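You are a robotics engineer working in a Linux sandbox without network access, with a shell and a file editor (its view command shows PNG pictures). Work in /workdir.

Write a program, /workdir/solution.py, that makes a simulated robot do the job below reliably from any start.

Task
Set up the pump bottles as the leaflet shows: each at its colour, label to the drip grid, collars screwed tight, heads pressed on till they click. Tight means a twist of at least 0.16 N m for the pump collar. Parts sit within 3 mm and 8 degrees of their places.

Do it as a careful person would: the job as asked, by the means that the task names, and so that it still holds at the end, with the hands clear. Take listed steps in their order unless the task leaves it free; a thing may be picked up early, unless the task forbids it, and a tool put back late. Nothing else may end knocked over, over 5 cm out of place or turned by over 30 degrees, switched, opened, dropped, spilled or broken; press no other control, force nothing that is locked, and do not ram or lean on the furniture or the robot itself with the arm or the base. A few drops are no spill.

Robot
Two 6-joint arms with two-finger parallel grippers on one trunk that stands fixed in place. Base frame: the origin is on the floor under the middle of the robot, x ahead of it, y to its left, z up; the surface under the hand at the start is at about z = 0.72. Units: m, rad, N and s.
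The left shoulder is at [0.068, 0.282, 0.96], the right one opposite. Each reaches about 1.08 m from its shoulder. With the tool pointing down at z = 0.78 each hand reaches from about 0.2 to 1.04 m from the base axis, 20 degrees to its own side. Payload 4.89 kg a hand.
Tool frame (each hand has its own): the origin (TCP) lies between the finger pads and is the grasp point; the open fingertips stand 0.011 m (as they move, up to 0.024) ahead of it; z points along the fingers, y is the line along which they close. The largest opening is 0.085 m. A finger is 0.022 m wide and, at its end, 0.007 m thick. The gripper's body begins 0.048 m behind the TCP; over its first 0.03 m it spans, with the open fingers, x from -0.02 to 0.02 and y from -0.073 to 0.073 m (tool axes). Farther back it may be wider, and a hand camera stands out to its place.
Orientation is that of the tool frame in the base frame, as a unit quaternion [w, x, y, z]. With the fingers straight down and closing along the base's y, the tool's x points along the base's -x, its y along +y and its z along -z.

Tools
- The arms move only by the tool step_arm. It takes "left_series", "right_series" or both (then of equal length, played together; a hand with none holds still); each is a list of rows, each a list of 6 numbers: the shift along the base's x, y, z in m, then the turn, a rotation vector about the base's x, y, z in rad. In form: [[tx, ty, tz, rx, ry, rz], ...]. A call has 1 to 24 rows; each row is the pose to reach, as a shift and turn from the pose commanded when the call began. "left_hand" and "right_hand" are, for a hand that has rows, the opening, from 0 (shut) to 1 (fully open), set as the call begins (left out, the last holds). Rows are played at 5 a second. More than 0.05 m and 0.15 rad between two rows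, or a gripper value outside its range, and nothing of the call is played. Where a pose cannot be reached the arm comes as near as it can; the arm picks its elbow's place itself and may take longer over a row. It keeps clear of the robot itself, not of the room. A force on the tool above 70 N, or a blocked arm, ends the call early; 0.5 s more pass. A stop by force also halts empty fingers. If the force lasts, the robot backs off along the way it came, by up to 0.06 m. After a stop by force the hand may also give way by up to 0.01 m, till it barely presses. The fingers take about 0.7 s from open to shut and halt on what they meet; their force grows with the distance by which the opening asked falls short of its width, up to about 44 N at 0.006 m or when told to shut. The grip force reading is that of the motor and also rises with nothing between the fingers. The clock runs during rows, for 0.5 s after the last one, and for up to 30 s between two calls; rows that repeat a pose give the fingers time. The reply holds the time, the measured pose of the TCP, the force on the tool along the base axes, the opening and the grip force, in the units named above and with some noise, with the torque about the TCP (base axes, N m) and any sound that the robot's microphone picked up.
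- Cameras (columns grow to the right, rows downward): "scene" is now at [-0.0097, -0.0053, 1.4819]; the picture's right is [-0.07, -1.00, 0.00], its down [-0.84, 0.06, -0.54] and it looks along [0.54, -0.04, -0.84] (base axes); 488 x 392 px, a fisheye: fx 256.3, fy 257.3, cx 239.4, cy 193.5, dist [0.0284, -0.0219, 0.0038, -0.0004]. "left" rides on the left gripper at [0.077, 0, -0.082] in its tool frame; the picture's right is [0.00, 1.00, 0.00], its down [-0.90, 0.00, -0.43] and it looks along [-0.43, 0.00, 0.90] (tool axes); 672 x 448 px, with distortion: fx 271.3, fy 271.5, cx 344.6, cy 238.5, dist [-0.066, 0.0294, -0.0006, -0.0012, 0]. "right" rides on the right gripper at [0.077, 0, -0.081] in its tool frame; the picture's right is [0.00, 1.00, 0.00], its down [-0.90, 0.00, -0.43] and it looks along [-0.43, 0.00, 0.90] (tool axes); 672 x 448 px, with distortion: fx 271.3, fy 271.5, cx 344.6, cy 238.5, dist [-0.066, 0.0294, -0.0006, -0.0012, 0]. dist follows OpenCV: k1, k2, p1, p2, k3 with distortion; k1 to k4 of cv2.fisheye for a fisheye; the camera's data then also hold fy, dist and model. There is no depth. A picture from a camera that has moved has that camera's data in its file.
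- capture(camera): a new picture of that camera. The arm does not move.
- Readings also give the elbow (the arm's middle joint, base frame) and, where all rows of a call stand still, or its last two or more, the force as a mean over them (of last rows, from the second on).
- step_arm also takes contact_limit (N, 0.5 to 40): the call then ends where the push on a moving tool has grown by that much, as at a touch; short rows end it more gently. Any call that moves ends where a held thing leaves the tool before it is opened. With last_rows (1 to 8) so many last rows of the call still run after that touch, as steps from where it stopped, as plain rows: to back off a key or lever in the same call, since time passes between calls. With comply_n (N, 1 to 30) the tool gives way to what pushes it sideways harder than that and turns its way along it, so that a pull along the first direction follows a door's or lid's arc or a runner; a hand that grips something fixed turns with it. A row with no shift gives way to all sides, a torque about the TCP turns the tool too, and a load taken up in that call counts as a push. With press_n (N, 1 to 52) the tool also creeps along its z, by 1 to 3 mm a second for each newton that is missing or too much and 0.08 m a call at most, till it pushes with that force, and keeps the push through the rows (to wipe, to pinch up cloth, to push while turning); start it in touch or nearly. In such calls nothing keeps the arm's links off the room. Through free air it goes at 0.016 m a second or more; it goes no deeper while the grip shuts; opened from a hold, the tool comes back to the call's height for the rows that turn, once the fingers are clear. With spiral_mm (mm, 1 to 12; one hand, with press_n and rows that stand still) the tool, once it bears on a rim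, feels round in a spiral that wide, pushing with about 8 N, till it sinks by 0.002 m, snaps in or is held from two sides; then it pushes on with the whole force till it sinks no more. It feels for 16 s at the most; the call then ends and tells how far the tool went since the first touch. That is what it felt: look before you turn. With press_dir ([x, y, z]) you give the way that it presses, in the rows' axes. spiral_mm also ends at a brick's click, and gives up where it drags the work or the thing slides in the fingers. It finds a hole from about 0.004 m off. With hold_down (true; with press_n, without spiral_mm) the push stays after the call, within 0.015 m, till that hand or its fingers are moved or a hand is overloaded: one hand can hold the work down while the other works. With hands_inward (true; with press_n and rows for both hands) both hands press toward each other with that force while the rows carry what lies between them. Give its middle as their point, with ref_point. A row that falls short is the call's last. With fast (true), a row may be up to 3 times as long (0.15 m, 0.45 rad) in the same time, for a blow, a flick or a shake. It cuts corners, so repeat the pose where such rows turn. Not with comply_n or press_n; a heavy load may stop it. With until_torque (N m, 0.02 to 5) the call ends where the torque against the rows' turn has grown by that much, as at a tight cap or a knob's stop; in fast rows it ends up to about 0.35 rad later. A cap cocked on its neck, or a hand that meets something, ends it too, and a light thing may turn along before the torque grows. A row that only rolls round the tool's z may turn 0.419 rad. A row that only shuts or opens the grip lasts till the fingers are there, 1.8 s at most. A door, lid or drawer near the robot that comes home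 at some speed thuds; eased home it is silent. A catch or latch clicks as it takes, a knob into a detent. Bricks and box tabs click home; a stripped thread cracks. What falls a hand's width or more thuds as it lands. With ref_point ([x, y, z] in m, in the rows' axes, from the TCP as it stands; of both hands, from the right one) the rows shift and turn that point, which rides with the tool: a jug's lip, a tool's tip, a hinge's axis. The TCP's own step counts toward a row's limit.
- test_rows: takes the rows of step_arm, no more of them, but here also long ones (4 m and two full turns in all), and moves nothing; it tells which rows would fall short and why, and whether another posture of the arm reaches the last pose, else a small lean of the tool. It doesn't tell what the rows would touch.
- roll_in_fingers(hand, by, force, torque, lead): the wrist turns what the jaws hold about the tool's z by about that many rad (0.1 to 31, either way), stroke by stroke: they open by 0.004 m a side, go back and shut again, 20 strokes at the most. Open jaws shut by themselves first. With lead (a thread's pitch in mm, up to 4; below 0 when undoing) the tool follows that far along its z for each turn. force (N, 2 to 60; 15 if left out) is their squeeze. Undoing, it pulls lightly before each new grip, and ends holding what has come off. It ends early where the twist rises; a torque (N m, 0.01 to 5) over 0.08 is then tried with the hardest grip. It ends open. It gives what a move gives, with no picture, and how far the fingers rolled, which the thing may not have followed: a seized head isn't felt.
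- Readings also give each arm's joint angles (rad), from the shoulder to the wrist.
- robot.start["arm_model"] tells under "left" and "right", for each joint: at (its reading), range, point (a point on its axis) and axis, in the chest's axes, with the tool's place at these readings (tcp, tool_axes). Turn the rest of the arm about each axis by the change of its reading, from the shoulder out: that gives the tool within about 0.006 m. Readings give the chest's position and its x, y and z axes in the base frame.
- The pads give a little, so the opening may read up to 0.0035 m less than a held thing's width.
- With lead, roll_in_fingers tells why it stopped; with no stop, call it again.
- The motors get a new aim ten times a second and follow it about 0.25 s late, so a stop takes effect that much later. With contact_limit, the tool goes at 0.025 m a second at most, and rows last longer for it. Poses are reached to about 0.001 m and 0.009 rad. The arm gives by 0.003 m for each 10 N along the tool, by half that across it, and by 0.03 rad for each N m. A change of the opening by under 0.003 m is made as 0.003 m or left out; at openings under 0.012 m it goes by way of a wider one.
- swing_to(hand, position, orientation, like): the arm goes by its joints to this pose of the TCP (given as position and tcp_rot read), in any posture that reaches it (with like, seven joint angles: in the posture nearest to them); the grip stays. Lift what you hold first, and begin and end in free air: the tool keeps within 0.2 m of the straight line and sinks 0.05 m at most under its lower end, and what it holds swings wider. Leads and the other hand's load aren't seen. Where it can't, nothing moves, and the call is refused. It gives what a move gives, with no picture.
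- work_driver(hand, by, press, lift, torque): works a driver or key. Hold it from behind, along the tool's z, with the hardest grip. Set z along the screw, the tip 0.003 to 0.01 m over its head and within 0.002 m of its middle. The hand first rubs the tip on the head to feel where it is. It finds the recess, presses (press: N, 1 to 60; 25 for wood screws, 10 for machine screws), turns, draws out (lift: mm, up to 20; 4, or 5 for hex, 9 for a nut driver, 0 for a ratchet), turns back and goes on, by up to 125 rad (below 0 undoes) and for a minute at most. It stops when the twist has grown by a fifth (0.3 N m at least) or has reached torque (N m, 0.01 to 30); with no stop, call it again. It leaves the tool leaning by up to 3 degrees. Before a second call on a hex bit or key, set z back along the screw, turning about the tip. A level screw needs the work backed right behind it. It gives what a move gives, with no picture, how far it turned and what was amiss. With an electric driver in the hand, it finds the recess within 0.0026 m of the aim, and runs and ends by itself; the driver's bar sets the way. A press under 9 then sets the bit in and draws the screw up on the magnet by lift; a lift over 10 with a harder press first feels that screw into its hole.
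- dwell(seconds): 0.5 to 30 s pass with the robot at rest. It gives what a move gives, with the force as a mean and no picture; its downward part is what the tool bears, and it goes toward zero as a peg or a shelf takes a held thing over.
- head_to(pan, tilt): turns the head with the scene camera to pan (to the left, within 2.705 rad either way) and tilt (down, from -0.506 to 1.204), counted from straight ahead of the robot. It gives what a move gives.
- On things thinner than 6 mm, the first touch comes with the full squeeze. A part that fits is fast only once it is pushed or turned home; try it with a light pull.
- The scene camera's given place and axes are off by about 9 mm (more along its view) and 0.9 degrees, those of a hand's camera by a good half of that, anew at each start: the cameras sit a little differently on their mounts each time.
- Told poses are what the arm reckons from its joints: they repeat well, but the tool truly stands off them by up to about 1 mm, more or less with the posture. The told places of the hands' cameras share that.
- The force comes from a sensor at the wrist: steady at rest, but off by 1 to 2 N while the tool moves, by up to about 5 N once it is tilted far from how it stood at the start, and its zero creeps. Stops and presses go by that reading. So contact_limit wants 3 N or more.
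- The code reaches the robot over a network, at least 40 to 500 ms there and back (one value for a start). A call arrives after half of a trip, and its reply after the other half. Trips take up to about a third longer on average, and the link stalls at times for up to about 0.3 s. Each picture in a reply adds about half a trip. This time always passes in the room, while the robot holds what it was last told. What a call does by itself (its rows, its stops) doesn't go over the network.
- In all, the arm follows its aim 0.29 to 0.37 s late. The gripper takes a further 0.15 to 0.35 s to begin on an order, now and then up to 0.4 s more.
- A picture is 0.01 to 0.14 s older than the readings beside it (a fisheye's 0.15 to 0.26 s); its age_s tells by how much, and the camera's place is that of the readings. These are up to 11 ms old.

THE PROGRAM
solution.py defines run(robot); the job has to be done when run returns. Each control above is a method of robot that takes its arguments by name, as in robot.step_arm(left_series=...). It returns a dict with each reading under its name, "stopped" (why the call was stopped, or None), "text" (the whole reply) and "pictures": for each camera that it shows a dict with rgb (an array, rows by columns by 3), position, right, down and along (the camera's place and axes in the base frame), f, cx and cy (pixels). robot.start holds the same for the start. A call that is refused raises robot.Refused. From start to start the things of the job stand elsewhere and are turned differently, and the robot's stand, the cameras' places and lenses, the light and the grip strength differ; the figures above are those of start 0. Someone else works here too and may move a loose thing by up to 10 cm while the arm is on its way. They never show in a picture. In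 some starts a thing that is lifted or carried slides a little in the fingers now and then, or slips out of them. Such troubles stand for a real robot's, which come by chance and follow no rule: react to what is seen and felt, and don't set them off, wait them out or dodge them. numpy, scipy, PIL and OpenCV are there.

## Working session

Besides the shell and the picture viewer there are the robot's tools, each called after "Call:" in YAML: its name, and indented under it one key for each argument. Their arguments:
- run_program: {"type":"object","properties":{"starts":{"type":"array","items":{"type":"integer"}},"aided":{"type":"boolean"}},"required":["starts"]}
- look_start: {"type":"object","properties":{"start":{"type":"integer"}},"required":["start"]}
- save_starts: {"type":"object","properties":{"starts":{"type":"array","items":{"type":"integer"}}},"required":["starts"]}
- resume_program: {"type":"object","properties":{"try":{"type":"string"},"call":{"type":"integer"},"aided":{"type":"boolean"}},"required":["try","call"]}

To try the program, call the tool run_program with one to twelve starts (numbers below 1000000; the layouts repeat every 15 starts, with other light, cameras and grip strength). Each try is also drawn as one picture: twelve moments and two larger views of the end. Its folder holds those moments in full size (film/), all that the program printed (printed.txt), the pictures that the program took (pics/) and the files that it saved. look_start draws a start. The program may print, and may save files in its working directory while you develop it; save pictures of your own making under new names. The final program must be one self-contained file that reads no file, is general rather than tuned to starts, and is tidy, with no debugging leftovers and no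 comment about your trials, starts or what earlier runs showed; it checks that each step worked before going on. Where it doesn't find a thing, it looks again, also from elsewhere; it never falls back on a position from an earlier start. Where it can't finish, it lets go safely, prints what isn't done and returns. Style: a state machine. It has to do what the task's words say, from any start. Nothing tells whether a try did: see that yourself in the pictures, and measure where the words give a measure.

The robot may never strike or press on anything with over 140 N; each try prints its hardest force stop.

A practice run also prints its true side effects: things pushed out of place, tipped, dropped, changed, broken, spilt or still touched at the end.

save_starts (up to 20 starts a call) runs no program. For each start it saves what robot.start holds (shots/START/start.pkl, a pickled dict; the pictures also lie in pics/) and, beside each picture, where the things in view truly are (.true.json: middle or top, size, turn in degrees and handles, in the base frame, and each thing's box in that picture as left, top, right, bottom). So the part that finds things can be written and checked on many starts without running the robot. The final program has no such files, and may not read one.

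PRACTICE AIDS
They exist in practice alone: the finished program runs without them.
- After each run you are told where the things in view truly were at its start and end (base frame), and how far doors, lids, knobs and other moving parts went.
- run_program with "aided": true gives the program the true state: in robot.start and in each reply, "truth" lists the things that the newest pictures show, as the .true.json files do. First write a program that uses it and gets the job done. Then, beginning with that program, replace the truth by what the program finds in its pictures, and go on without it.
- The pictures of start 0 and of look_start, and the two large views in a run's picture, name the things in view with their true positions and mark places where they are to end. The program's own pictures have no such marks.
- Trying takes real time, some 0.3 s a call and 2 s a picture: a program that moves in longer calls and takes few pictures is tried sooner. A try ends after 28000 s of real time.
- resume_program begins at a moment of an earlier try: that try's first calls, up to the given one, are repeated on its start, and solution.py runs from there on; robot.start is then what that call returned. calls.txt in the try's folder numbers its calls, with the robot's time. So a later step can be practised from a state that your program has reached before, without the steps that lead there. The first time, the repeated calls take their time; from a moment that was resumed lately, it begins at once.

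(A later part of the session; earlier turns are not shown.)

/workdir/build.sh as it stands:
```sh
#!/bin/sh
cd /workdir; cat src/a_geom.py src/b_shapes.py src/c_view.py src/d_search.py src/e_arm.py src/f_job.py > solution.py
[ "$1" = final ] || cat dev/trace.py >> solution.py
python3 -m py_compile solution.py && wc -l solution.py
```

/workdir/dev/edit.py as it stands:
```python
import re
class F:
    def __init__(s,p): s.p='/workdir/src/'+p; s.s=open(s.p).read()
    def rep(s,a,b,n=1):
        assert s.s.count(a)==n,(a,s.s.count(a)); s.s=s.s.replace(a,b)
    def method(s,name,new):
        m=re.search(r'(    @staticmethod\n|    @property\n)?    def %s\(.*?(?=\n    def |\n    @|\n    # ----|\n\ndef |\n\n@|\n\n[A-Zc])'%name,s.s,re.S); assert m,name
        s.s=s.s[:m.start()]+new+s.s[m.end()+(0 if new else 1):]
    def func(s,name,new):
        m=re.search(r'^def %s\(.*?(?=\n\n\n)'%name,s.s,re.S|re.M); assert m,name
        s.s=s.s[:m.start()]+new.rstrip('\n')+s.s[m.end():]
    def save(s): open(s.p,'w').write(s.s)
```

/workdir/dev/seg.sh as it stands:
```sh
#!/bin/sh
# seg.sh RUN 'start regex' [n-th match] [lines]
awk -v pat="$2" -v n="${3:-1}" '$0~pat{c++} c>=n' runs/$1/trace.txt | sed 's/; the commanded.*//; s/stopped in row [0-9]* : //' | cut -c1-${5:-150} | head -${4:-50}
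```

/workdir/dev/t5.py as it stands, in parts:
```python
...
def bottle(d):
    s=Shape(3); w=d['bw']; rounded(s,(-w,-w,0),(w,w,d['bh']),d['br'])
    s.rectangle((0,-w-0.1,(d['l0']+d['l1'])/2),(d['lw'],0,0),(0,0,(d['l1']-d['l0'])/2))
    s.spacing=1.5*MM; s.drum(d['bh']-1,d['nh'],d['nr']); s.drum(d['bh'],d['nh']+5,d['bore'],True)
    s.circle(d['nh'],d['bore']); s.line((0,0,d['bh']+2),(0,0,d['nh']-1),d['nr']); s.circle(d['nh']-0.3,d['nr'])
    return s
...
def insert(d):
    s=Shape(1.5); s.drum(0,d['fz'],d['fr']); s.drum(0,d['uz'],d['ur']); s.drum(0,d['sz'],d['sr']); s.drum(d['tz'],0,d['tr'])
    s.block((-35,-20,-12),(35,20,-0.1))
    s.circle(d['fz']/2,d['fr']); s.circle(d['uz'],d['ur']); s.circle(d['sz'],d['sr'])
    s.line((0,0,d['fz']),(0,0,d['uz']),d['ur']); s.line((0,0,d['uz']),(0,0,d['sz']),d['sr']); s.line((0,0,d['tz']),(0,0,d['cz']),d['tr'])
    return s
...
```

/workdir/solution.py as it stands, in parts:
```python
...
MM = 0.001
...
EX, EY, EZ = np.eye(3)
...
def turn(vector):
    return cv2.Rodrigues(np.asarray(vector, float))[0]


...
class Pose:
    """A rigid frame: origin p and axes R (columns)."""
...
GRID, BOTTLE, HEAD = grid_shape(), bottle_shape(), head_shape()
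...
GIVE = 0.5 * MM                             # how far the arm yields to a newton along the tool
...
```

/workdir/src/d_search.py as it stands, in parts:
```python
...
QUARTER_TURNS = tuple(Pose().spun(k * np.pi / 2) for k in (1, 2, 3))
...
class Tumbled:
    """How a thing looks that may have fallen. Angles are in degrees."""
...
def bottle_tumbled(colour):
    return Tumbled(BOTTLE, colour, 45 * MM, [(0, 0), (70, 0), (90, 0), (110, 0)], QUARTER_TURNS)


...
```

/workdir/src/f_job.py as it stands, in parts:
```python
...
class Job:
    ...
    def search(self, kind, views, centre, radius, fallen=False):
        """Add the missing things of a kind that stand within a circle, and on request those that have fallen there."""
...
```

```bash
cd /workdir; python3 - <<'E'
import sys; sys.path.insert(0,'dev')
from edit import F
f=F('d_search.py')
f.rep("""    return Tumbled(BOTTLE, colour, 45 * MM, [(0, 0), (70, 0), (90, 0), (110, 0)], QUARTER_TURNS)""",
"""    end_for_end = Pose(EZ * 98.2 * MM, turn(EY * np.pi))
    return Tumbled(BOTTLE, colour, 45 * MM, [(0, 0), (70, 0), (90, 0), (110, 0)], (*QUARTER_TURNS, end_for_end))""")
f.save()
E
./build.sh; grep -c end_for_end solution.py
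cat > dev/over.sh <<'E'
#!/bin/sh
# retries and oddities of all tries of a run
cd /workdir/runs; for d in $1_start*; do echo "== $d: $(grep "^[A-Z_]* [2-9]\|^LOOK\|^RECOV\|^GIVE\|^SET_\|^ALIGN\|^PRESS\|DROPPED\|ABANDON" $d/trace.txt | grep -v "^VERIFY 2 collar" | sed 's/ bottle.*//; s/ in its frame//; s/ the / /' | tr '\n' ';' | cut -c1-${2:-400})"; done
E
chmod +x dev/over.sh
```

```text
1917 solution.py
2
```

Call:
run_program:
  starts: [20,21,22,23,26]

```text
start 20: the program ran to its end; ended at 982 s after 478 calls; force stops 0; side effects: none; picture: runs/024_start20/film.png
truly, at the start (base frame, m): bamboo bottle stand middle [0.704, 0.101, 0.74], turned -143.0 degrees; teal bottle middle [0.963, 0.247, 0.781], turned -140.0 degrees; pump insert middle [0.599, -0.129, 0.786], turned -133.0 degrees; orange bottle middle [0.908, 0.2, 0.781], turned -140.0 degrees; pump insert middle [0.555, -0.177, 0.786], turned -133.0 degrees; purple bottle middle [1.019, 0.294, 0.781], turned -140.0 degrees; pump insert middle [0.51, -0.224, 0.786], turned -133.0 degrees; drip grid middle [0.902, 0.334, 0.731], turned -104.0 degrees; pump collar middle [0.534, -0.066, 0.732], turned -133.0 degrees; pump head middle [0.476, -0.012, 0.733], turned -133.0 degrees; pump collar middle [0.488, -0.116, 0.732], turned -133.0 degrees; pump head middle [0.43, -0.062, 0.733], turned -133.0 degrees; pump collar middle [0.442, -0.166, 0.732], turned -133.0 degrees; pump head middle [0.384, -0.112, 0.733], turned -133.0 degrees; pump parts tray middle [0.492, -0.119, 0.766], turned -133.0 degrees; empty bottle tray middle [0.924, 0.293, 0.728], turned -140.0 degrees
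truly, at the end (base frame, m): bamboo bottle stand middle [0.704, 0.101, 0.74], turned -143.0 degrees; teal bottle middle [0.784, 0.12, 0.789], turned -143.0 degrees; pump insert middle [0.785, 0.12, 0.819], turned -157.0 degrees; orange bottle middle [0.724, 0.075, 0.789], turned -143.0 degrees; pump insert middle [0.723, 0.075, 0.819], turned -143.0 degrees; purple bottle middle [0.664, 0.031, 0.789], turned -143.0 degrees; pump insert middle [0.664, 0.031, 0.819], turned -143.0 degrees; drip grid middle [0.679, 0.136, 0.739], turned 37.0 degrees; pump collar middle [0.784, 0.12, 0.842], turned -163.0 degrees; pump head middle [0.779, 0.128, 0.877], turned -143.0 degrees; pump collar middle [0.724, 0.075, 0.842], turned -148.0 degrees; pump head middle [0.718, 0.083, 0.878], turned -143.0 degrees; pump collar middle [0.664, 0.031, 0.842], turned -148.0 degrees; pump head middle [0.659, 0.039, 0.876], turned -144.0 degrees; pump parts tray middle [0.492, -0.119, 0.766], turned -133.0 degrees; pump bottle leaflet middle [0.963, -0.073, 0.853], turned -136.0 degrees
The pump bottles are set up.

start 21: the program ran to its end; ended at 1005 s after 448 calls; force stops 0; side effects: none; picture: runs/024_start21/film.png
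truly, at the start (base frame, m): bamboo bottle stand middle [0.724, 0.122, 0.74], turned -122.0 degrees; teal bottle middle [0.976, 0.267, 0.781], turned -138.0 degrees; pump insert middle [0.6, -0.131, 0.786], turned -133.0 degrees; orange bottle middle [0.921, 0.219, 0.781], turned -138.0 degrees; pump insert middle [0.556, -0.179, 0.786], turned -133.0 degrees; purple bottle middle [1.03, 0.316, 0.781], turned -138.0 degrees; pump insert middle [0.512, -0.227, 0.786], turned -133.0 degrees; drip grid middle [0.896, 0.357, 0.731], turned -138.0 degrees; pump collar middle [0.536, -0.068, 0.732], turned -133.0 degrees; pump head middle [0.477, -0.014, 0.733], turned -133.0 degrees; pump collar middle [0.49, -0.118, 0.732], turned -133.0 degrees; pump head middle [0.431, -0.064, 0.733], turned -133.0 degrees; pump collar middle [0.444, -0.168, 0.732], turned -133.0 degrees; pump head middle [0.385, -0.115, 0.733], turned -133.0 degrees; pump parts tray middle [0.493, -0.122, 0.766], turned -133.0 degrees
truly, at the end (base frame, m): bamboo bottle stand middle [0.724, 0.122, 0.74], turned -122.0 degrees; teal bottle middle [0.791, 0.169, 0.789], turned -122.0 degrees; pump insert middle [0.791, 0.169, 0.819], turned -135.0 degrees; orange bottle middle [0.751, 0.105, 0.789], turned -123.0 degrees; pump insert middle [0.751, 0.105, 0.819], turned -120.0 degrees; purple bottle middle [0.712, 0.041, 0.789], turned -122.0 degrees; pump insert middle [0.712, 0.041, 0.819], turned -121.0 degrees; drip grid middle [0.688, 0.145, 0.739], turned -122.0 degrees; pump collar middle [0.791, 0.169, 0.842], turned -141.0 degrees; pump head middle [0.783, 0.174, 0.876], turned -122.0 degrees; pump collar middle [0.751, 0.105, 0.842], turned -126.0 degrees; pump head middle [0.743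, 0.11, 0.876], turned -122.0 degrees; pump collar middle [0.712, 0.041, 0.842], turned -126.0 degrees; pump head middle [0.704, 0.047, 0.876], turned -122.0 degrees; pump bottle leaflet middle [0.967, -0.129, 0.853], turned -132.0 degrees; pump parts tray middle [0.493, -0.122, 0.766], turned -133.0 degrees
The pump bottles are set up.

start 22: the program ran to its end; ended at 1662 s after 577 calls; force stops 0; side effects: pb head0 on the floor; picture: runs/024_start22/film.png
truly, at the start (base frame, m): bamboo bottle stand middle [0.769, 0.066, 0.74], turned -127.0 degrees; teal bottle middle [1.027, 0.215, 0.781], turned -136.0 degrees; pump insert middle [0.64, -0.168, 0.786], turned -131.0 degrees; orange bottle middle [0.974, 0.164, 0.781], turned -136.0 degrees; pump insert middle [0.598, -0.217, 0.786], turned -131.0 degrees; purple bottle middle [1.079, 0.265, 0.781], turned -136.0 degrees; pump insert middle [0.555, -0.266, 0.786], turned -131.0 degrees; drip grid middle [0.943, 0.301, 0.731], turned -136.0 degrees; pump collar middle [0.575, -0.106, 0.732], turned -131.0 degrees; pump head middle [0.515, -0.054, 0.733], turned -131.0 degrees; pump collar middle [0.53, -0.157, 0.732], turned -131.0 degrees; pump head middle [0.47, -0.105, 0.733], turned -131.0 degrees; pump collar middle [0.485, -0.209, 0.732], turned -131.0 degrees; pump head middle [0.425, -0.156, 0.733], turned -131.0 degrees; pump parts tray middle [0.534, -0.161, 0.766], turned -131.0 degrees
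truly, at the end (base frame, m): bamboo bottle stand middle [0.769, 0.066, 0.74], turned -127.0 degrees; teal bottle middle [0.841, 0.107, 0.789], turned -127.0 degrees; pump insert middle [0.841, 0.106, 0.819], turned -137.0 degrees; orange bottle middle [0.795, 0.046, 0.789], turned -127.0 degrees; pump insert middle [0.795, 0.047, 0.819], turned -123.0 degrees; purple bottle middle [0.749, -0.013, 0.789], turned -129.0 degrees; pump insert middle [0.75, -0.013, 0.819], turned -126.0 degrees; drip grid middle [0.735, 0.092, 0.739], turned -127.0 degrees; pump collar middle [0.841, 0.107, 0.842], turned -147.0 degrees; pump collar middle [0.795, 0.046, 0.842], turned -130.0 degrees; pump head middle [0.833, 0.112, 0.877], turned -127.0 degrees; pump collar middle [0.749, -0.013, 0.842], turned -133.0 degrees; pump head middle [0.788, 0.052, 0.876], turned -127.0 degrees; empty bottle tray middle [0.985, 0.258, 0.728], turned -136.0 degrees
Not done: head clicked onto the purple bottle

start 23: the program ran to its end; ended at 1638 s after 572 calls; force stops 0; side effects: none; picture: runs/024_start23/film.png
truly, at the start (base frame, m): bamboo bottle stand middle [0.669, 0.125, 0.74], turned -101.0 degrees; teal bottle middle [0.995, 0.269, 0.781], turned -129.0 degrees; pump insert middle [0.6, -0.139, 0.786], turned -137.0 degrees; orange bottle middle [0.949, 0.212, 0.781], turned -129.0 degrees; pump insert middle [0.552, -0.183, 0.786], turned -137.0 degrees; purple bottle middle [1.04, 0.325, 0.781], turned -129.0 degrees; pump insert middle [0.504, -0.227, 0.786], turned -137.0 degrees; drip grid middle [0.901, 0.344, 0.731], turned -129.0 degrees; pump collar middle [0.541, -0.07, 0.732], turned -137.0 degrees; pump head middle [0.486,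 -0.012, 0.733], turned -137.0 degrees; pump collar middle [0.514, -0.129, 0.732], turned -79.0 degrees; pump head middle [0.437, -0.058, 0.733], turned -137.0 degrees; pump collar middle [0.441, -0.163, 0.732], turned -137.0 degrees; pump head middle [0.387, -0.105, 0.733], turned -137.0 degrees; pump parts tray middle [0.494, -0.12, 0.766], turned -137.0 degrees; pump bottle leaflet middle [0.954, -0.082, 0.853], turned -131.0 degrees
truly, at the end (base frame, m): bamboo bottle stand middle [0.669, 0.125, 0.74], turned -102.0 degrees; teal bottle middle [0.715, 0.192, 0.789], turned -101.0 degrees; orange bottle middle [0.701, 0.118, 0.789], turned -101.0 degrees; purple bottle middle [0.685, 0.045, 0.789], turned -103.0 degrees; pump insert middle [0.685, 0.045, 0.819], turned -105.0 degrees; drip grid middle [0.626, 0.133, 0.739], turned -102.0 degrees; pump collar middle [0.715, 0.192, 0.843], turned -111.0 degrees; pump collar middle [0.685, 0.045, 0.842], turned -53.0 degrees; pump collar middle [0.701, 0.118, 0.842], turned -110.0 degrees; empty bottle tray middle [0.948, 0.306, 0.728], turned -129.0 degrees
Not done: head clicked onto the purple bottle

start 26: the program ran to its end; ended at 933 s after 425 calls; force stops 0; side effects: none; picture: runs/024_start26/film.png
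truly, at the start (base frame, m): bamboo bottle stand middle [0.776, 0.131, 0.74], turned -151.0 degrees; teal bottle middle [1.063, 0.284, 0.781], turned -124.0 degrees; pump insert middle [0.668, -0.127, 0.786], turned -130.0 degrees; orange bottle middle [1.023, 0.224, 0.781], turned -124.0 degrees; pump insert middle [0.625, -0.177, 0.786], turned -130.0 degrees; purple bottle middle [1.104, 0.345, 0.781], turned -124.0 degrees; pump insert middle [0.583, -0.226, 0.786], turned -130.0 degrees; drip grid middle [0.963, 0.351, 0.731], turned -124.0 degrees; pump collar middle [0.601, -0.067, 0.732], turned -130.0 degrees; pump head middle [0.54, -0.015, 0.733], turned -130.0 degrees; pump collar middle [0.557, -0.118, 0.732], turned -130.0 degrees; pump head middle [0.496, -0.067, 0.733], turned -130.0 degrees; pump collar middle [0.513, -0.17, 0.732], turned -130.0 degrees; pump head middle [0.452, -0.119, 0.733], turned -130.0 degrees; pump parts tray middle [0.561, -0.122, 0.766], turned -130.0 degrees; pump bottle leaflet middle [0.997, -0.128, 0.853], turned -135.0 degrees
truly, at the end (base frame, m): bamboo bottle stand middle [0.776, 0.131, 0.74], turned -151.0 degrees; teal bottle middle [0.858, 0.139, 0.789], turned -151.0 degrees; pump insert middle [0.859, 0.139, 0.819], turned -163.0 degrees; orange bottle middle [0.792, 0.103, 0.789], turned -151.0 degrees; pump insert middle [0.793, 0.103, 0.819], turned -167.0 degrees; purple bottle middle [0.727, 0.067, 0.789], turned -151.0 degrees; pump insert middle [0.727, 0.067, 0.819], turned -146.0 degrees; drip grid middle [0.756, 0.168, 0.739], turned -151.0 degrees; pump collar middle [0.858, 0.139, 0.842], turned -169.0 degrees; pump head middle [0.854, 0.147, 0.877], turned -152.0 degrees; pump collar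 middle [0.792, 0.103, 0.842], turned -160.0 degrees; pump head middle [0.788, 0.111, 0.877], turned -151.0 degrees; pump collar middle [0.727, 0.067, 0.842], turned -153.0 degrees; pump head middle [0.722, 0.075, 0.877], turned -151.0 degrees; pump parts tray middle [0.561, -0.122, 0.766], turned -130.0 degrees; pump bottle leaflet middle [0.997, -0.128, 0.853], turned -135.0 degrees
The pump bottles are set up.
```

```bash
cd /workdir; dev/over.sh 024 700; dev/seg.sh 024_start22 'APPROACH 1 head' 1 75 170
```

```text
== 024_start20: PRESS 1 head clicked onto teal;VERIFY 2 head clicked onto teal;PRESS 1 head clicked onto orange;VERIFY 2 head clicked onto orange;PRESS 1 head clicked onto purple;VERIFY 2 head clicked onto purple;
== 024_start21: SEAT 2 collar tight on purple;PRESS 1 head clicked onto teal;VERIFY 2 head clicked onto teal;PRESS 1 head clicked onto orange;VERIFY 2 head clicked onto orange;PRESS 1 head clicked onto purple;VERIFY 2 head clicked onto purple;
== 024_start22: LOOK_AROUND 1 head clicked onto teal;CHOOSE 2 head clicked onto teal;APPROACH 2 head clicked onto teal;GRASP 2 head clicked onto teal;CARRY 2 head clicked onto teal;SEAT 2 head clicked onto teal;VERIFY 2 head clicked onto teal;PRESS 1 head clicked onto orange;VERIFY 2 head clicked onto orange;CHOOSE 2 head clicked onto orange;SURVEY 2 head clicked onto orange;TAKE_STOCK 2 head clicked onto orange;CHOOSE 3 head clicked onto orange;SURVEY 3 head clicked onto orange;TAKE_STOCK 3 head clicked onto orange;CHOOSE 4 head clicked onto orange;SURVEY 4 head clicked onto orange;TAKE_STOCK 4 head clicked onto orange;CHOOSE 5 head clicked onto orange;SURVEY 5 head clicked onto orange;TAKE_STOCK 5 head cl
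== 024_start23: APPROACH 2 head clicked onto teal;APPROACH 3 head clicked onto teal;GRASP 2 head clicked onto teal;LOOK_AROUND 1 head clicked onto teal;CHOOSE 2 head clicked onto teal;APPROACH 4 head clicked onto teal;GRASP 3 head clicked onto teal;CARRY 2 head clicked onto teal;SEAT 2 head clicked onto teal;VERIFY 2 head clicked onto teal;PRESS 1 head clicked onto teal;VERIFY 3 head clicked onto teal;PRESS 1 head clicked onto orange;VERIFY 2 head clicked onto orange;CHOOSE 2 head clicked onto orange;SURVEY 2 head clicked onto orange;TAKE_STOCK 2 head clicked onto orange;CHOOSE 3 head clicked onto orange;SURVEY 3 head clicked onto orange;TAKE_STOCK 3 head clicked onto orange;CHOOSE 4 head clicked onto orang
== 024_start26: PRESS 1 head clicked onto teal;VERIFY 2 head clicked onto teal;PRESS 1 head clicked onto orange;VERIFY 2 head clicked onto orange;PRESS 1 head clicked onto purple;VERIFY 2 head clicked onto purple;
APPROACH 1 head clicked onto the teal bottle
    plan 0.1s [520.9 -59.6 724. ] y-130.4 l0.0 heading -40 tilt -0 stretch 0.552 roll -0.10 cost 0.1 w 21.0
  #345 t809 r10 o=30  [521.3 -59.2 925.4] j-0.11 F [0.8, -0.9, -0.4] Tz 0.01 o30.0 
  #346 look
    find HEAD 0.2s [521.1 -59.8 724. ] y-131.3 l0.0 n86 s0.88
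GRASP 1 head clicked onto the teal bottle
  #347 t817 r21  conta=5 [520.6 -59.9 780.4] j-0.12 F [0.3, -0.6, -0.4] Tz 0.00 o30.0 
  #348 look
    fit HEAD d [ 0.2 -0.3 -0.1] [0.  0.  0.1] n 85 s 0.91
    fit HEAD d [ 0.1 -0.2  0.2] [0.  0.  0.1] n 171 s 0.89
  #349 t821 r10  conta=5 [521.5 -59.9 749.6] j-0.11 F [0.4, -0.7, -0.6] Tz 0.02 o30.0 
  #350 t823 r1 o=0  [521.5 -59.9 749.7] j-0.11 F [0.2, -1.0, -0.1] Tz 0.00 o20.8 
  #351 t824 r2   [521.4 -59.8 775.1] j-0.11 F [0.2, -0.3, -1.0] Tz 0.00 o20.8 
CARRY 1 head clicked onto the teal bottle
  #352 t828 r16   [838.4 106.9 928.5] j-0.43 F [0.0, -0.7, -0.8] Tz 0.01 o20.8 
  #353 look
    load HEAD d [-0.1 -0.6 -0. ] [ 0.  -0.   0.2] n 53 firm 0.89 best 0.89
    fit STAND+10 d [0.2 0.3 0. ] [0.  0.  0.1] n 1251 s 0.83
SEAT 1 head clicked onto the teal bottle
  #354 t831 r3   [840.  107.8 913.6] j-0.42 F [0.6, -0.6, -0.8] Tz 0.02 o20.8 
  #355 look
    load HEAD d [ 0.  -0.1 -0. ] [ 0.  -0.   0.1] n 53 firm 0.94 best 0.94
    fit STAND+10 d [ 0.2 -0.  -0.1] [0. 0. 0.] n 1243 s 0.83
    fit BOTTLE+2 d [-0.1 -0.2 -0. ] [ 0.   0.  -1.8] n 184 s 0.91
  #356 t834 r4   [839.7 107.8 906.4] j-0.42 F [0.3, -0.7, -0.4] Tz 0.00 o20.8 
  #357 t836 r10  conta=4 [840.2 107.8 900.6] j-0.42 F [0.3, -0.3, 0.0] Tz 0.02 o20.8 touch
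  #358 t838 r6  press=12 [840.  107.5 899.7] j-0.42 F [-0.2, 0.1, 12.0] Tz 0.02 o20.8 
  #359 t840 r6  press=20 [840.  107.4 899.3] j-0.42 F [-0.2, 0.5, 18.8] Tz 0.02 o20.8 
  #360 t842 r3   [840.1 107.3 899.4] j-0.42 F [-0.1, -0.5, 4.7] Tz 0.02 o20.8 
  #361 t844 r3   [840.  107.3 899.5] j-0.42 F [0.6, -0.1, 2.0] Tz 0.02 o20.8 
  #362 t845 r3   [840.  107.3 899.7] j-0.42 F [0.6, -0.4, 0.6] Tz 0.03 o20.8 
  #363 t847 r1 o=30  [840.2 107.3 899.5] j-0.42 F [0.1, -0.4, -0.2] Tz 0.02 o30.0 heard: thud
VERIFY 1 head clicked onto the teal bottle
  #364 t849 r3   [840.1 107.4 939.7] j-0.42 F [0.1, -0.8, -1.7] Tz 0.00 o30.0 heard: thud
  #365 t851 r5 o=85  [839.1 107.3 926.4] j-0.42 F [0.8, -0.6, -0.3] Tz 0.02 o85.3 
  #366 look
    fit STAND+10 d [-0.2  0.  -0.1] [ 0.   0.  -0.1] n 1282 s 0.85
    fit BOTTLE+2 d [ 0. -0.  0.] [ 0.   0.  -0.5] n 148 s 0.89
  #367 t856 r10 o=85  [839.2 107.4 925.7] j0.27 F [0.6, -0.6, -0.6] Tz 0.02 o85.3 
  #368 look
    fit STAND+10 d [ 0.5  0.1 -0. ] [0.  0.  0.1] n 1346 s 0.77
    fit BOTTLE+2 d [ 0.2 -0.1  0. ] [ 0.   0.  -0.6] n 127 s 0.92
  #369 t861 r16 o=85  [840.  107.4 925.9] j-1.12 F [0.5, -0.2, -0.7] Tz 0.02 o85.3 
  #370 look
    fit STAND+10 d [-0.3 -0.2  0.3] [ 0.   0.  -0.2] n 1161 s 0.82
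    fit BOTTLE+2 d [ 0.  -0.1  0. ] [ 0.   0.  -0.3] n 126 s 0.82
    exam HEAD d [0.  0.  0.3] [-0.   0.   7.6] n 84 s 0.36
LOOK_AROUND 1 head clicked onto the teal bottle
  #371 t865 r9 o=85  [836.6 119.1 935.4] j-1.75 F [0.3, -0.6, -1.0] Tz 0.01 o85.3 
  #372 look
  #373 t871 r18 o=85  [826.1 114.8 935.4] j-0.01 F [0.2, -0.3, -1.0] Tz 0.02 o85.3 
  #374 look
  #375 t876 r20 o=85  [832.4 105.4 935.9] j1.75 F [0.5, -0.3, -0.7] Tz 0.01 o85.3 
  #376 look
    fit STAND+10 d [ 0.1 -0.3 -0.1] [0.  0.  0.1] n 1291 s 0.82
    find HEAD 1.1s 
    tumbled HEAD 9.9s 
CHOOSE 2 head clicked onto the teal bottle
APPROACH 2 head clicked onto the teal bottle
    plan 0.0s [ 476.4 -111.2  724. ] y-130.8 l0.0 heading -41 tilt -0 stretch 0.562 roll -0.01 cost 0.0 w 21.0
  #377 t894 r22 o=30  [ 476.6 -111.   925.4] j-0.01 F [1.1, 0.1, -0.6] Tz 0.02 o30.0 
  #378 look
    find HEAD 0.1s [ 476.3 -111.2  724. ] y-131.0 l0.0 n86 s0.91
GRASP 2 head clicked onto the teal bottle
  #379 t902 r21  conta=5 [ 475.9 -111.   780.6] j-0.00 F [0.6, -0.2, -0.5] Tz 0.03 o30.0 
  #380 look
    fit HEAD d [ 0.5 -0.  -0.2] [ 0.   0.  -0.1] n 86 s 0.85
    fit HEAD d [0.2 0.2 0.3] [ 0.   0.  -0.1] n 171 s 0.87
  #381 t905 r10  conta=5 [ 476.8 -110.6  750.1] j-0.02 F [0.3, -0.3, -0.7] Tz 0.02 o30.0 
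  #382 t907 r1 o=0  [ 476.9 -110.7  750.2] j-0.02 F [0.5, -0.5, -0.3] Tz 0.03 o20.8 
  #383 t909 r2   [ 476.7 -110.7  775. ] j-0.02 F [0.2, -0.2, -1.0] Tz 0.00 o20.8 
CARRY 2 head clicked onto the teal bottle
  #384 t913 r18   [839.7 106.5 927.9] j-0.42 F [0.5, -0.5, -0.7] Tz 0.01 o20.8 
  #385 look
    load HEAD d [-0.1 -0.6 -0. ] [ 0.  -0.  -0.6] n 53 firm 0.87 best 0.87
```

```bash
cd /workdir; grep -v "^  #" runs/024_start23/trace.txt | awk '/^TAKE_STOCK 1/{c++} c==1' | head -14 | cut -c1-260; grep -v "^  #" runs/024_start23/trace.txt | awk '/APPROACH 1 head/{c++} c>=1' | head -70 | cut -c1-200
```

```text
TAKE_STOCK 1 
    find TRAY 1.5s [949.9 307.8 719.7] y51.2 l0.0 n907 s0.57 | [ 494.4 -120.4  719.9] y42.9 l0.0 n689 s0.53
    find LEAFLET 3.4s [882.1 -19.1 720.2] y-131.0 l0.0 n371 s0.70
    find GRID 7.5s [901.4 342.7 723.6] y51.2 l0.0 n1206 s0.91
    find BOTTLE 3.2s [994.8 268.3 723.9] y-127.8 l0.0 n478 s0.79
    find BOTTLE 5.0s [949.2 211.4 723.9] y-128.9 l0.0 n663 s0.80
    find BOTTLE 5.0s [1040.3  324.8  723.6] y-127.8 l0.0 n707 s0.77
    find INSERT_TOP 2.5s [ 599.8 -138.9  812.8] y0.0 l0.0 n390 s0.78 | [ 504.4 -227.1  812.8] y0.0 l0.0 n306 s0.85 | [ 552.1 -183.1  812.9] y0.0 l0.0 n302 s0.84
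    find COLLAR_TOP 1.7s [ 440.9 -162.6  723.9] y-0.0 l0.0 n288 s0.83 | [ 514.5 -128.7  723.8] y-0.0 l0.0 n288 s0.81 | [540.6 -70.1 723.9] y-0.0 l0.0 n244 s0.88
    find HEAD 3.4s [443.2 -65.  724. ] y-137.4 l0.0 n169 s0.92 | [ 393.2 -111.3  723.9] y-138.2 l0.0 n168 s0.92 | [493.  -18.5 724. ] y-136.4 l0.0 n168 s0.90
CHOOSE 1 
APPROACH 1 drip grid in its frame
    plan 0.1s [901.4 342.7 723.6] y51.2 l0.0 heading 51 tilt -0 stretch 0.735 roll 0.83 cost 0.8 w 36.0
    find GRID 0.8s [901.5 343.1 723.7] y-128.8 l0.0 n302 s0.83
APPROACH 1 head clicked onto the teal bottle
    plan 0.0s [493.  -18.5 724. ] y-136.4 l0.0 heading -46 tilt -0 stretch 0.503 roll -0.24 cost 0.2 w 21.0
    find HEAD 0.1s [492.4 -19.1 724. ] y-137.2 l0.0 n85 s0.79
GRASP 1 head clicked onto the teal bottle
    fit HEAD d [-0.5 -0.7  0. ] [0. 0. 0.] n 85 s 0.00
    fit HEAD d [ 0.1 -0.1 -0.3] [ 0.   0.  -0.1] n 170 s 0.40
APPROACH 2 head clicked onto the teal bottle
    plan 0.0s [492.4 -19.1 724. ] y-137.2 l0.0 heading -47 tilt -0 stretch 0.503 roll -0.25 cost 0.3 w 21.0
    find HEAD 0.2s [501.8 -83.5 724. ] y-143.5 l0.0 n86 s0.94
APPROACH 3 head clicked onto the teal bottle
    plan 0.1s [501.8 -83.5 724. ] y-143.5 l0.0 heading -53 tilt -0 stretch 0.557 roll -0.28 cost 0.3 w 21.0
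    find HEAD 0.2s [501.9 -83.7 724. ] y-142.9 l0.0 n85 s0.85
GRASP 2 head clicked onto the teal bottle
    fit HEAD d [ 0.4 -0.4 -1.4] [ 0.   0.  -0.6] n 85 s 0.84
    fit HEAD d [ 0.3 -0.4 -1.3] [ 0.   0.  -0.7] n 170 s 0.86
CARRY 1 head clicked onto the teal bottle
    load HEAD d [0.3 0.2 0. ] [ 0.  -0.   0.1] n 53 firm 0.83 best 0.87
    fit STAND+10 d [ 0.2 -0.3  0.1] [0.  0.  0.2] n 1249 s 0.75
    find STAND+10 1.4s [668.9 124.4 719.1] y-101.4 l0.0 n1249 s0.75
SEAT 1 head clicked onto the teal bottle
    load HEAD d [0.3 0.2 0.1] [ 0.  -0.  -0.6] n 52 firm 0.81 best 0.88
    fit STAND+10 d [0.  0.2 0.2] [0. 0. 0.] n 1241 s 0.72
    find STAND+10 1.8s [668.9 124.6 719.3] y-101.4 l0.0 n1241 s0.73
    fit BOTTLE+2 d [0.1 0.  0. ] [ 0.   0.  -1.5] n 185 s 0.77
VERIFY 1 head clicked onto the teal bottle
    fit STAND+10 d [-0.1 -0.2 -0.2] [ 0.  0. -0.] n 1282 s 0.77
    fit BOTTLE+2 d [-0.1  0.1  0. ] [ 0.   0.  -0.1] n 148 s 0.79
    fit STAND+10 d [ 0.2  0.1 -0.1] [0.  0.  0.1] n 1310 s 0.70
    find STAND+10 1.4s [668.9 124.4 718.9] y-101.4 l0.0 n1310 s0.69
    fit BOTTLE+2 d [0.3 0.2 0. ] [ 0.   0.  -0.1] n 126 s 0.90
    fit STAND+10 d [ 0.  -0.4  0.1] [ 0.   0.  -0.3] n 1162 s 0.73
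    find STAND+10 1.5s [669. 124. 719.] y-101.7 l0.0 n1162 s0.73
    fit BOTTLE+2 d [ 0.1  0.2 -0. ] [ 0.  0. -0.] n 127 s 0.86
    exam HEAD d [-0.  -0.   4.9] [ -0.    0.  -42.9] n 84 s 0.31
LOOK_AROUND 1 head clicked onto the teal bottle
    fit STAND+10 d [-0.2  0.5  0.2] [0.  0.  0.3] n 976 s 0.69
    find STAND+10 1.3s [668.8 124.5 719.4] y-101.4 l0.0 n976 s0.69
    find HEAD 1.3s 
    tumbled HEAD 9.6s 
CHOOSE 2 head clicked onto the teal bottle
APPROACH 4 head clicked onto the teal bottle
    plan 0.1s [443.2 -65.  724. ] y-137.4 l0.0 heading -47 tilt -0 stretch 0.504 roll -0.14 cost 0.1 w 21.0
    find HEAD 0.1s [442.4 -65.1 724. ] y-137.1 l0.0 n85 s0.92
GRASP 3 head clicked onto the teal bottle
    fit HEAD d [ 0.7 -0.5 -1.3] [ 0.   0.  -0.2] n 85 s 0.84
    fit HEAD d [ 0.5 -0.3 -0.9] [ 0.   0.  -0.3] n 170 s 0.86
CARRY 2 head clicked onto the teal bottle
    load HEAD d [-1.1  0.2  1.1] [ 0.  -0.6 -0.2] n 53 firm 0.75 best 0.90
    fit STAND+10 d [0.1 0.1 0.1] [ 0.  0. -0.] n 1251 s 0.75
    find STAND+10 1.6s [668.8 124.6 719.4] y-101.4 l0.0 n1251 s0.75
SEAT 2 head clicked onto the teal bottle
    load HEAD d [-0.  0. -0.] [ 0.  -0.  -0.2] n 52 firm 0.87 best 0.90
    fit STAND+10 d [-0.1 -0.1 -0.1] [0. 0. 0.] n 1241 s 0.73
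    find STAND+10 1.6s [668.7 124.5 719.4] y-101.4 l0.0 n1241 s0.74
    fit BOTTLE+2 d [-0.  0.  0.] [ 0.   0.  -0.4] n 181 s 0.75
VERIFY 2 head clicked onto the teal bottle
    fit STAND+10 d [-0.  -0.1 -0.3] [ 0.   0.  -0.1] n 1284 s 0.72
    find STAND+10 1.5s [668.7 124.4 719. ] y-101.4 l0.0 n1284 s0.73
    fit BOTTLE+2 d [-0.3 -0.   0. ] [ 0.   0.  -0.1] n 148 s 0.79
    exam HEAD d [-0.  -0.2  4.1] [ 0.2 -0.   0. ] n 85 s 0.88
PRESS 1 head clicked onto the teal bottle
VERIFY 3 head clicked onto the teal bottle
    fit STAND+10 d [ 0.1 -0.5 -0.1] [ 0.  0. -0.] n 1283 s 0.72
    find STAND+10 1.4s [668.8 123.9 718.9] y-101.4 l0.0 n1283 s0.72
    fit BOTTLE+2 d [-0.4  0.1 -0. ] [ 0.   0.  -0.2] n 148 s 0.69
    exam HEAD d [-0.  -0.1 -0.1] [ 0.2 -0.1  0.7] n 85 s 0.82
CHOOSE 1 head clicked onto the teal bottle
APPROACH 1 head clicked onto the orange bottle
    plan 0.0s [ 393.2 -111.3  723.9] y-138.2 l0.0 heading -48 tilt -0 stretch 0.514 roll -0.05 cost 0.0 w 21.0
    find HEAD 0.1s [ 392.6 -111.5  723.9] y-136.7 l0.0 n85 s0.89
```

```bash
cd /workdir; dev/seg.sh 024_start23 'CARRY 1 head' 1 22 170;  dev/seg.sh 024_start23 'SEAT 2 head' 1 16 170; dev/seg.sh 024_start22 'SEAT 2 head' 1 16 170; dev/seg.sh 024_start22 'SEAT 1 head' 2 16 170; cat dev/crops.py
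```

```text
CARRY 1 head clicked onto the teal bottle
  #339 t797 r16   [715.2 191.3 927.4] j-0.06 F [-0.5, 0.0, 0.0] Tz 0.03 o20.8 
  #340 look
    load HEAD d [0.3 0.2 0. ] [ 0.  -0.   0.1] n 53 firm 0.83 best 0.87
    fit STAND+10 d [ 0.2 -0.3  0.1] [0.  0.  0.2] n 1249 s 0.75
    find STAND+10 1.4s [668.9 124.4 719.1] y-101.4 l0.0 n1249 s0.75
SEAT 1 head clicked onto the teal bottle
  #341 t801 r3   [714.8 191.3 912.2] j-0.06 F [-0.2, -0.1, -0.2] Tz 0.05 o20.8 
  #342 look
    load HEAD d [0.3 0.2 0.1] [ 0.  -0.  -0.6] n 52 firm 0.81 best 0.88
    fit STAND+10 d [0.  0.2 0.2] [0. 0. 0.] n 1241 s 0.72
    find STAND+10 1.8s [668.9 124.6 719.3] y-101.4 l0.0 n1241 s0.73
    fit BOTTLE+2 d [0.1 0.  0. ] [ 0.   0.  -1.5] n 185 s 0.77
  #343 t805 r4   [715.3 191.3 905.1] j-0.06 F [-0.1, 0.1, 0.3] Tz 0.03 o20.8 
  #344 t807 r10  conta=4 [715.2 191.3 900.6] j-0.06 F [-0.2, 0.3, 0.2] Tz 0.04 o20.8 touch
  #345 t809 r6  press=12 [716.1 191.1 899.5] j-0.06 F [-2.6, 0.6, 12.7] Tz 0.06 o20.8 
  #346 t811 r6  press=20 [716. 191. 899.] j-0.06 F [-3.0, 0.9, 19.6] Tz 0.06 o20.8 
  #347 t813 r3   [716.  191.  899.1] j-0.06 F [-0.8, 0.3, 2.7] Tz 0.05 o20.8 
  #348 t814 r3   [715.9 190.9 899.3] j-0.06 F [-0.5, 0.2, 0.7] Tz 0.04 o20.8 
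  #349 t816 r1 o=30  [715.9 190.9 899.2] j-0.06 F [-0.4, 0.1, 0.2] Tz 0.05 o30.0 heard: thud
VERIFY 1 head clicked onto the teal bottle
  #350 t817 r3   [715.5 190.9 939.4] j-0.06 F [-0.4, 0.1, -0.3] Tz 0.02 o30.0 
SEAT 2 head clicked onto the teal bottle
  #373 t890 r3   [714.4 191.9 913.5] j-0.06 F [-0.5, 0.1, 0.0] Tz 0.03 o20.8 
  #374 look
    load HEAD d [-0.  0. -0.] [ 0.  -0.  -0.2] n 52 firm 0.87 best 0.90
    fit STAND+10 d [-0.1 -0.1 -0.1] [0. 0. 0.] n 1241 s 0.73
    find STAND+10 1.6s [668.7 124.5 719.4] y-101.4 l0.0 n1241 s0.74
    fit BOTTLE+2 d [-0.  0.  0.] [ 0.   0.  -0.4] n 181 s 0.75
  #375 t894 r4   [714.2 191.  906.7] j-0.07 F [-0.4, 0.2, -0.1] Tz 0.03 o20.8 
  #376 t896 r10  conta=4 [714.6 190.9 900.3] j-0.07 F [-0.3, 0.5, 0.0] Tz 0.02 o20.8 touch
  #377 t899 r6  press=12 [714.7 191.3 899.2] j-0.07 F [-0.2, -0.4, 11.3] Tz 0.03 o20.8 
  #378 t901 r6  press=20 [714.8 191.  898.2] j-0.07 F [-1.2, 1.5, 20.0] Tz 0.02 o20.8 
  #379 t902 r3   [714.3 191.  898.3] j-0.07 F [0.6, 0.3, 2.8] Tz 0.03 o20.8 
  #380 t904 r3   [714.3 190.9 898.3] j-0.07 F [0.0, 0.6, 0.3] Tz 0.03 o20.8 
  #381 t905 r1 o=30  [714.3 190.9 898.3] j-0.07 F [0.1, 0.3, 0.0] Tz 0.03 o30.0 
VERIFY 2 head clicked onto the teal bottle
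  #382 t907 r3   [714.  190.9 938.3] j-0.07 F [0.1, 0.3, 0.2] Tz 0.02 o30.0 
SEAT 2 head clicked onto the teal bottle
  #386 t916 r3   [839.4 108.2 913.4] j-0.44 F [0.3, -0.3, -0.5] Tz 0.01 o20.8 
  #387 look
    load HEAD d [-0.  -0.1  0. ] [-0.  -0.   0.2] n 54 firm 0.93 best 0.93
    fit STAND+10 d [0.  0.1 0. ] [ 0.  0. -0.] n 1245 s 0.84
    fit BOTTLE+2 d [ 0.1 -0.2  0. ] [ 0.   0.  -0.5] n 184 s 0.91
  #388 t919 r4   [840.5 107.5 906.1] j-0.43 F [0.3, -0.4, -1.0] Tz 0.01 o20.8 
  #389 t921 r10  conta=4 [840.7 107.5 900.2] j-0.43 F [0.5, 0.0, -0.6] Tz 0.01 o20.8 touch
  #390 t923 r6  press=12 [840.3 107.4 898.4] j-0.43 F [0.6, 0.4, 11.4] Tz 0.02 o20.8 
  #391 t925 r6  press=20 [840.4 107.5 894. ] j-0.43 F [0.0, 0.6, 14.7] Tz 0.01 o20.8 heard: snap
  #392 t927 r3   [840.6 107.4 894.1] j-0.43 F [0.2, -0.1, 3.2] Tz 0.01 o20.8 
  #393 t929 r3   [840.6 107.4 894.1] j-0.43 F [0.2, -0.1, 1.6] Tz 0.01 o20.8 
  #394 t930 r3   [840.5 107.4 894.7] j-0.43 F [0.0, -0.2, -1.2] Tz 0.01 o20.8 
  #395 t932 r1 o=30  [840.5 107.4 894.8] j-0.43 F [0.2, -0.3, -0.5] Tz 0.02 o30.0 
VERIFY 2 head clicked onto the teal bottle
  #396 t934 r3   [840.5 107.3 935.1] j-0.43 F [0.5, -0.7, -1.4] Tz 0.00 o30.0 
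SEAT 1 head clicked onto the orange bottle
  #408 t965 r3   [794.9  48.  913.9] j-0.34 F [0.2, -0.5, -0.8] Tz 0.02 o20.8 
  #409 look
    load HEAD d [-0.1 -0.1  0. ] [0.  0.  0.3] n 53 firm 0.91 best 0.91
    fit STAND+11 d [-0.1 -0.   0.1] [0. 0. 0.] n 1300 s 0.83
    fit BOTTLE+2 d [-0.1  0.2  0. ] [ 0.   0.  -1.1] n 189 s 0.90
  #410 t968 r4   [794.1  47.9 905.8] j-0.34 F [0.5, -0.4, -0.5] Tz 0.02 o20.8 
  #411 t970 r10  conta=4 [794.1  48.3 900.8] j-0.34 F [0.8, -0.4, -0.9] Tz 0.02 o20.8 touch
  #412 t972 r6  press=12 [794.7  48.  898.9] j-0.34 F [-0.9, 0.3, 11.9] Tz 0.01 o20.8 
  #413 t974 r6  press=20 [795.   47.8 898. ] j-0.34 F [-2.5, 1.0, 19.8] Tz 0.02 o20.8 
  #414 t976 r3   [794.1  47.8 898.3] j-0.34 F [0.9, -0.4, 2.8] Tz 0.01 o20.8 
  #415 t978 r3   [794.2  47.8 898.3] j-0.34 F [0.8, -0.2, 2.2] Tz 0.01 o20.8 
  #416 t979 r3   [794.2  47.9 898.3] j-0.34 F [0.5, -0.5, -0.2] Tz 0.02 o20.8 
  #417 t981 r1 o=30  [794.2  47.9 898.3] j-0.34 F [0.4, -0.5, -0.5] Tz 0.00 o30.0 
VERIFY 1 head clicked onto the orange bottle
  #418 t983 r3   [794.2  48.  938.6] j-0.34 F [0.6, -0.7, -1.5] Tz -0.01 o30.0 
exec(open('/workdir/dev/base.py').read())
# crops.py x0 y0 x1 y1 scale cols run:call ...
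x0,y0,x1,y1=map(int,sys.argv[1:5]); sc=float(sys.argv[5]); cols=int(sys.argv[6]); ims=[]
for a in sys.argv[7:]:
    run,calls=a.split(':')
    for c in calls.split(','):
        im=cv2.resize(load(runpic(run,c))['rgb'][y0:y1,x0:x1],None,fx=sc,fy=sc,interpolation=cv2.INTER_CUBIC)
        cv2.putText(im,c,(4,16),0,.55,(255,255,0),2); ims.append(im)
cv2.imwrite('/tmp/m.png',tile(ims,cols)[...,::-1])
```

```bash
cd /workdir; python3 dev/crops.py 270 170 420 340 3 4 024_start22:353,355,366,387 024_start23:340,342,352,374; cat > dev/seats.py <<'E'
import sys,glob,re
# height of the tool at each head seating: touch, after 12 N, after 20 N
for d in sorted(glob.glob('/workdir/runs/0[12][0-9]_start*')):
    if int(d.split('/')[-1][:3])<int(sys.argv[1]): continue
    try: L=open(d+'/trace.txt').read().split('\n')
    except: continue
    for i,l in enumerate(L):
        if re.match(r'SEAT \d+ head',l):
            out=[]
            for m in L[i+1:i+26]:
                if re.match('[A-Z]',m): break
                z=re.search(r'\[ *([-\d.]+) +([-\d.]+) +([-\d.]+) *\] j.* F \[(.*?)\]',m)
                if z and ('conta' in m or 'press' in m): out.append('%s(%s)%s'%(z[3],','.join('%.0f'%float(a) for a in z[4].split(',')),'*' if 'snap' in m else ''))
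                if 'thud' in m: out.append('THUD')
                if 'fit BOTTLE' in m or 'load' in m: out.append(re.search(r'd (\[.*?\])',m)[1])
            print(d[-11:],l.split()[-2][:4],' '.join(out))
E
python3 dev/seats.py 19
```

```text
/019_start1 teal [-0.  0. -0.] [-0.3 -0.1 -0. ] 900.5(-1,1,1) 899.5(-1,1,12) 897.7(-3,2,20)
/019_start1 oran [-0. -0. -0.] [-0.2  0.   0. ] 900.1(-1,1,1) 898.7(-1,2,12) 893.8(-1,2,16)*
/019_start1 purp [-0. -0.  0.] [-0. -0.  0.] 900.6(-2,1,0) 899.5(-2,1,12) 897.8(-2,1,20)
019_start10 teal [-0.   0.1  0. ] [-0.2  0.   0. ] 900.6(0,-0,0) 899.(-1,-2,11) 897.5(-1,-1,19)
019_start10 oran [0.  0.1 0.1] [-0.3 -0.1  0. ] 900.3(0,-0,0) 898.6(-1,1,12) 894.(-0,1,14)*
019_start10 purp [-0.   0.1  0. ] [-0.3 -0.3  0. ] 900.3(0,-0,0) 899.5(-1,0,12) 899.(-1,0,20)
019_start11 teal [-0.  -0.1  0. ] [-0.2  0.   0. ] 901.(0,0,1) 900.(-1,0,12) 897.9(-2,1,19)
019_start11 oran [-0.  -0.1  0. ] [-0.2  0.1  0. ] 901.4(0,0,1) 900.(-1,1,11) 899.7(-2,1,20)
019_start11 purp [ 0. -0. -0.] [-0.1  0.2  0. ] 899.9(0,0,0) 899.(0,0,11) 897.9(-1,1,19)
019_start12 teal [-0. -0. -0.] [-0.2  0.2  0. ] 899.2(-0,1,2) 898.5(-2,2,12) 896.6(-2,2,20)
019_start12 oran [-0.1 -0.1 -0. ] [-0.1  0.2  0. ] 900.4(-0,1,1) 899.5(-2,1,11) 898.8(-3,2,20)
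019_start12 purp [-0.1 -0.1 -0.1] [0.  0.2 0. ] 899.8(-0,0,1) 898.9(-1,1,12) 897.4(-1,0,20)
019_start14 teal [-0.1 -0.  -0. ] [0.2 0.2 0. ] 900.1(0,-1,-0) 898.9(-1,-1,13) 897.7(-2,-1,19)
019_start14 oran [-0. -0.  0.] [-0.1  0.3  0. ] 900.6(-0,-1,0) 899.7(-1,-0,12) 894.1(0,-1,14)*
019_start14 purp [-0.  0.  0.] [-0.1  0.6  0. ] 900.8(0,-1,0) 899.7(-0,-1,12) 898.(-2,0,20)
/019_start3 teal [ 0. -0. -0.] [-0.1  0.1  0. ] 899.1(-1,0,-1) 897.4(-3,0,12) 892.8(-3,2,19)*
/019_start3 oran [-0.  -0.1  0.1] [-0.2  0.2  0. ] 900.2(-0,1,-1) 898.3(-3,2,12) 897.3(-5,2,20)
/019_start3 purp [ 0.  -0.1  0. ] [-0.1  0.3  0. ] 900.6(-1,0,-0) 899.5(-3,1,13) 898.4(-2,1,20)
/019_start4 teal [ 0. -0.  0.] [-0.2  0.   0. ] 900.8(-0,-0,-0) 899.4(-3,0,12) 895.(-3,0,14)*
/019_start4 oran [-0.  -0.  -0.1] [-0.3  0.1  0. ] 900.5(-0,-0,-0) 899.4(-1,0,11) 897.8(-3,1,20)
/019_start4 purp [ 0. -0. -0.] [-0.1  0.2 -0. ] 901.2(-0,-0,-1) 900.1(-1,1,11) 899.(-2,1,19)
/019_start8 teal [ 0.   0.1 -0. ] [-0.2  0.1  0. ] 901.2(1,-0,-0) 900.1(-1,1,13) 899.(-2,2,20)
/019_start8 oran [ 0.   0.1 -0. ] [-0.3  0.2  0.1] 901.1(0,-1,-0) 899.8(-0,-1,12) 898.5(-2,2,19)
/019_start8 purp [ 0.   0.2 -0.1] [-0.   0.2  0. ] 901.(0,-1,1) 900.1(-1,0,12) 898.4(-3,1,20)
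/019_start9 teal [-0.1 -0.1  0. ] [-0.2  0.   0. ] 899.4(-1,0,-0) 898.(-2,1,12) 893.7(-3,1,19)*
/019_start9 oran [-0.1 -0.1 -0. ] [-0.3  0.   0. ] 900.3(-1,-0,-1) 898.9(-0,-1,14) 897.3(-2,-0,20)
/019_start9 purp [-0.1 -0.1  0. ] [-0.  0.  0.] 900.8(-0,0,-1) 899.8(-1,1,12) 898.4(-2,1,19)
024_start20 teal [-0.   0.1  0. ] [-0.1  0.1  0. ] 901.3(0,-1,-0) 900.4(-2,0,13) 898.9(-4,1,20)
024_start20 oran [-0.  0.  0.] [-0.4 -0.1  0. ] 900.3(0,-1,-0) 898.6(-1,-0,12) 897.5(-3,1,20)
024_start20 purp [-0.  0. -0.] [-0.2  0.3 -0. ] 900.6(1,-1,-0) 899.3(-1,-1,12) 897.5(-1,-1,20)
024_start21 teal [-0.1  0.2  0.1] [-0.4 -0.2  0. ] 900.5(0,1,0) 899.5(-0,2,12) 898.7(-1,2,20)
024_start21 oran [0.  0.2 0.1] [-0.3  0.   0.1] 900.(0,1,-1) 899.1(0,1,13) 897.5(-1,2,20)
024_start21 purp [-0.   0.1  0. ] [-0.   0.2  0. ] 900.9(0,1,0) 900.(-2,1,12) 898.3(-1,1,19)
024_start22 teal [ 0.  -0.1 -0. ] [-0.1 -0.2 -0. ] 900.6(0,-0,0) 899.7(-0,0,12) 899.3(-0,0,19) THUD
024_start22 teal [-0.  -0.1  0. ] [ 0.1 -0.2  0. ] 900.2(0,0,-1) 898.4(1,0,11) 894.(0,1,15)*
024_start22 oran [-0.1 -0.1  0. ] [-0.1  0.2  0. ] 900.8(1,-0,-1) 898.9(-1,0,12) 898.(-2,1,20)
024_start23 teal [0.3 0.2 0.1] [0.1 0.  0. ] 900.6(-0,0,0) 899.5(-3,1,13) 899.(-3,1,20) THUD
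024_start23 teal [-0.  0. -0.] [-0.  0.  0.] 900.3(-0,0,0) 899.2(-0,-0,11) 898.2(-1,2,20)
024_start23 oran [0. 0. 0.] [-0.3 -0.   0. ] 900.7(-0,0,0) 899.5(-1,1,11) 898.8(-2,2,19)
024_start26 teal [-0.   0.1  0. ] [-0.   0.3  0. ] 900.8(0,0,1) 899.4(-2,1,12) 897.4(-2,1,19)
024_start26 oran [0. 0. 0.] [-0.2  0.2  0. ] 900.7(0,0,0) 899.3(-2,1,11) 897.5(-3,1,20)
024_start26 purp [0. 0. 0.] [-0.1  0.3  0. ] 900.6(-0,-0,0) 899.4(-0,-1,13) 898.2(-2,-0,18)
```

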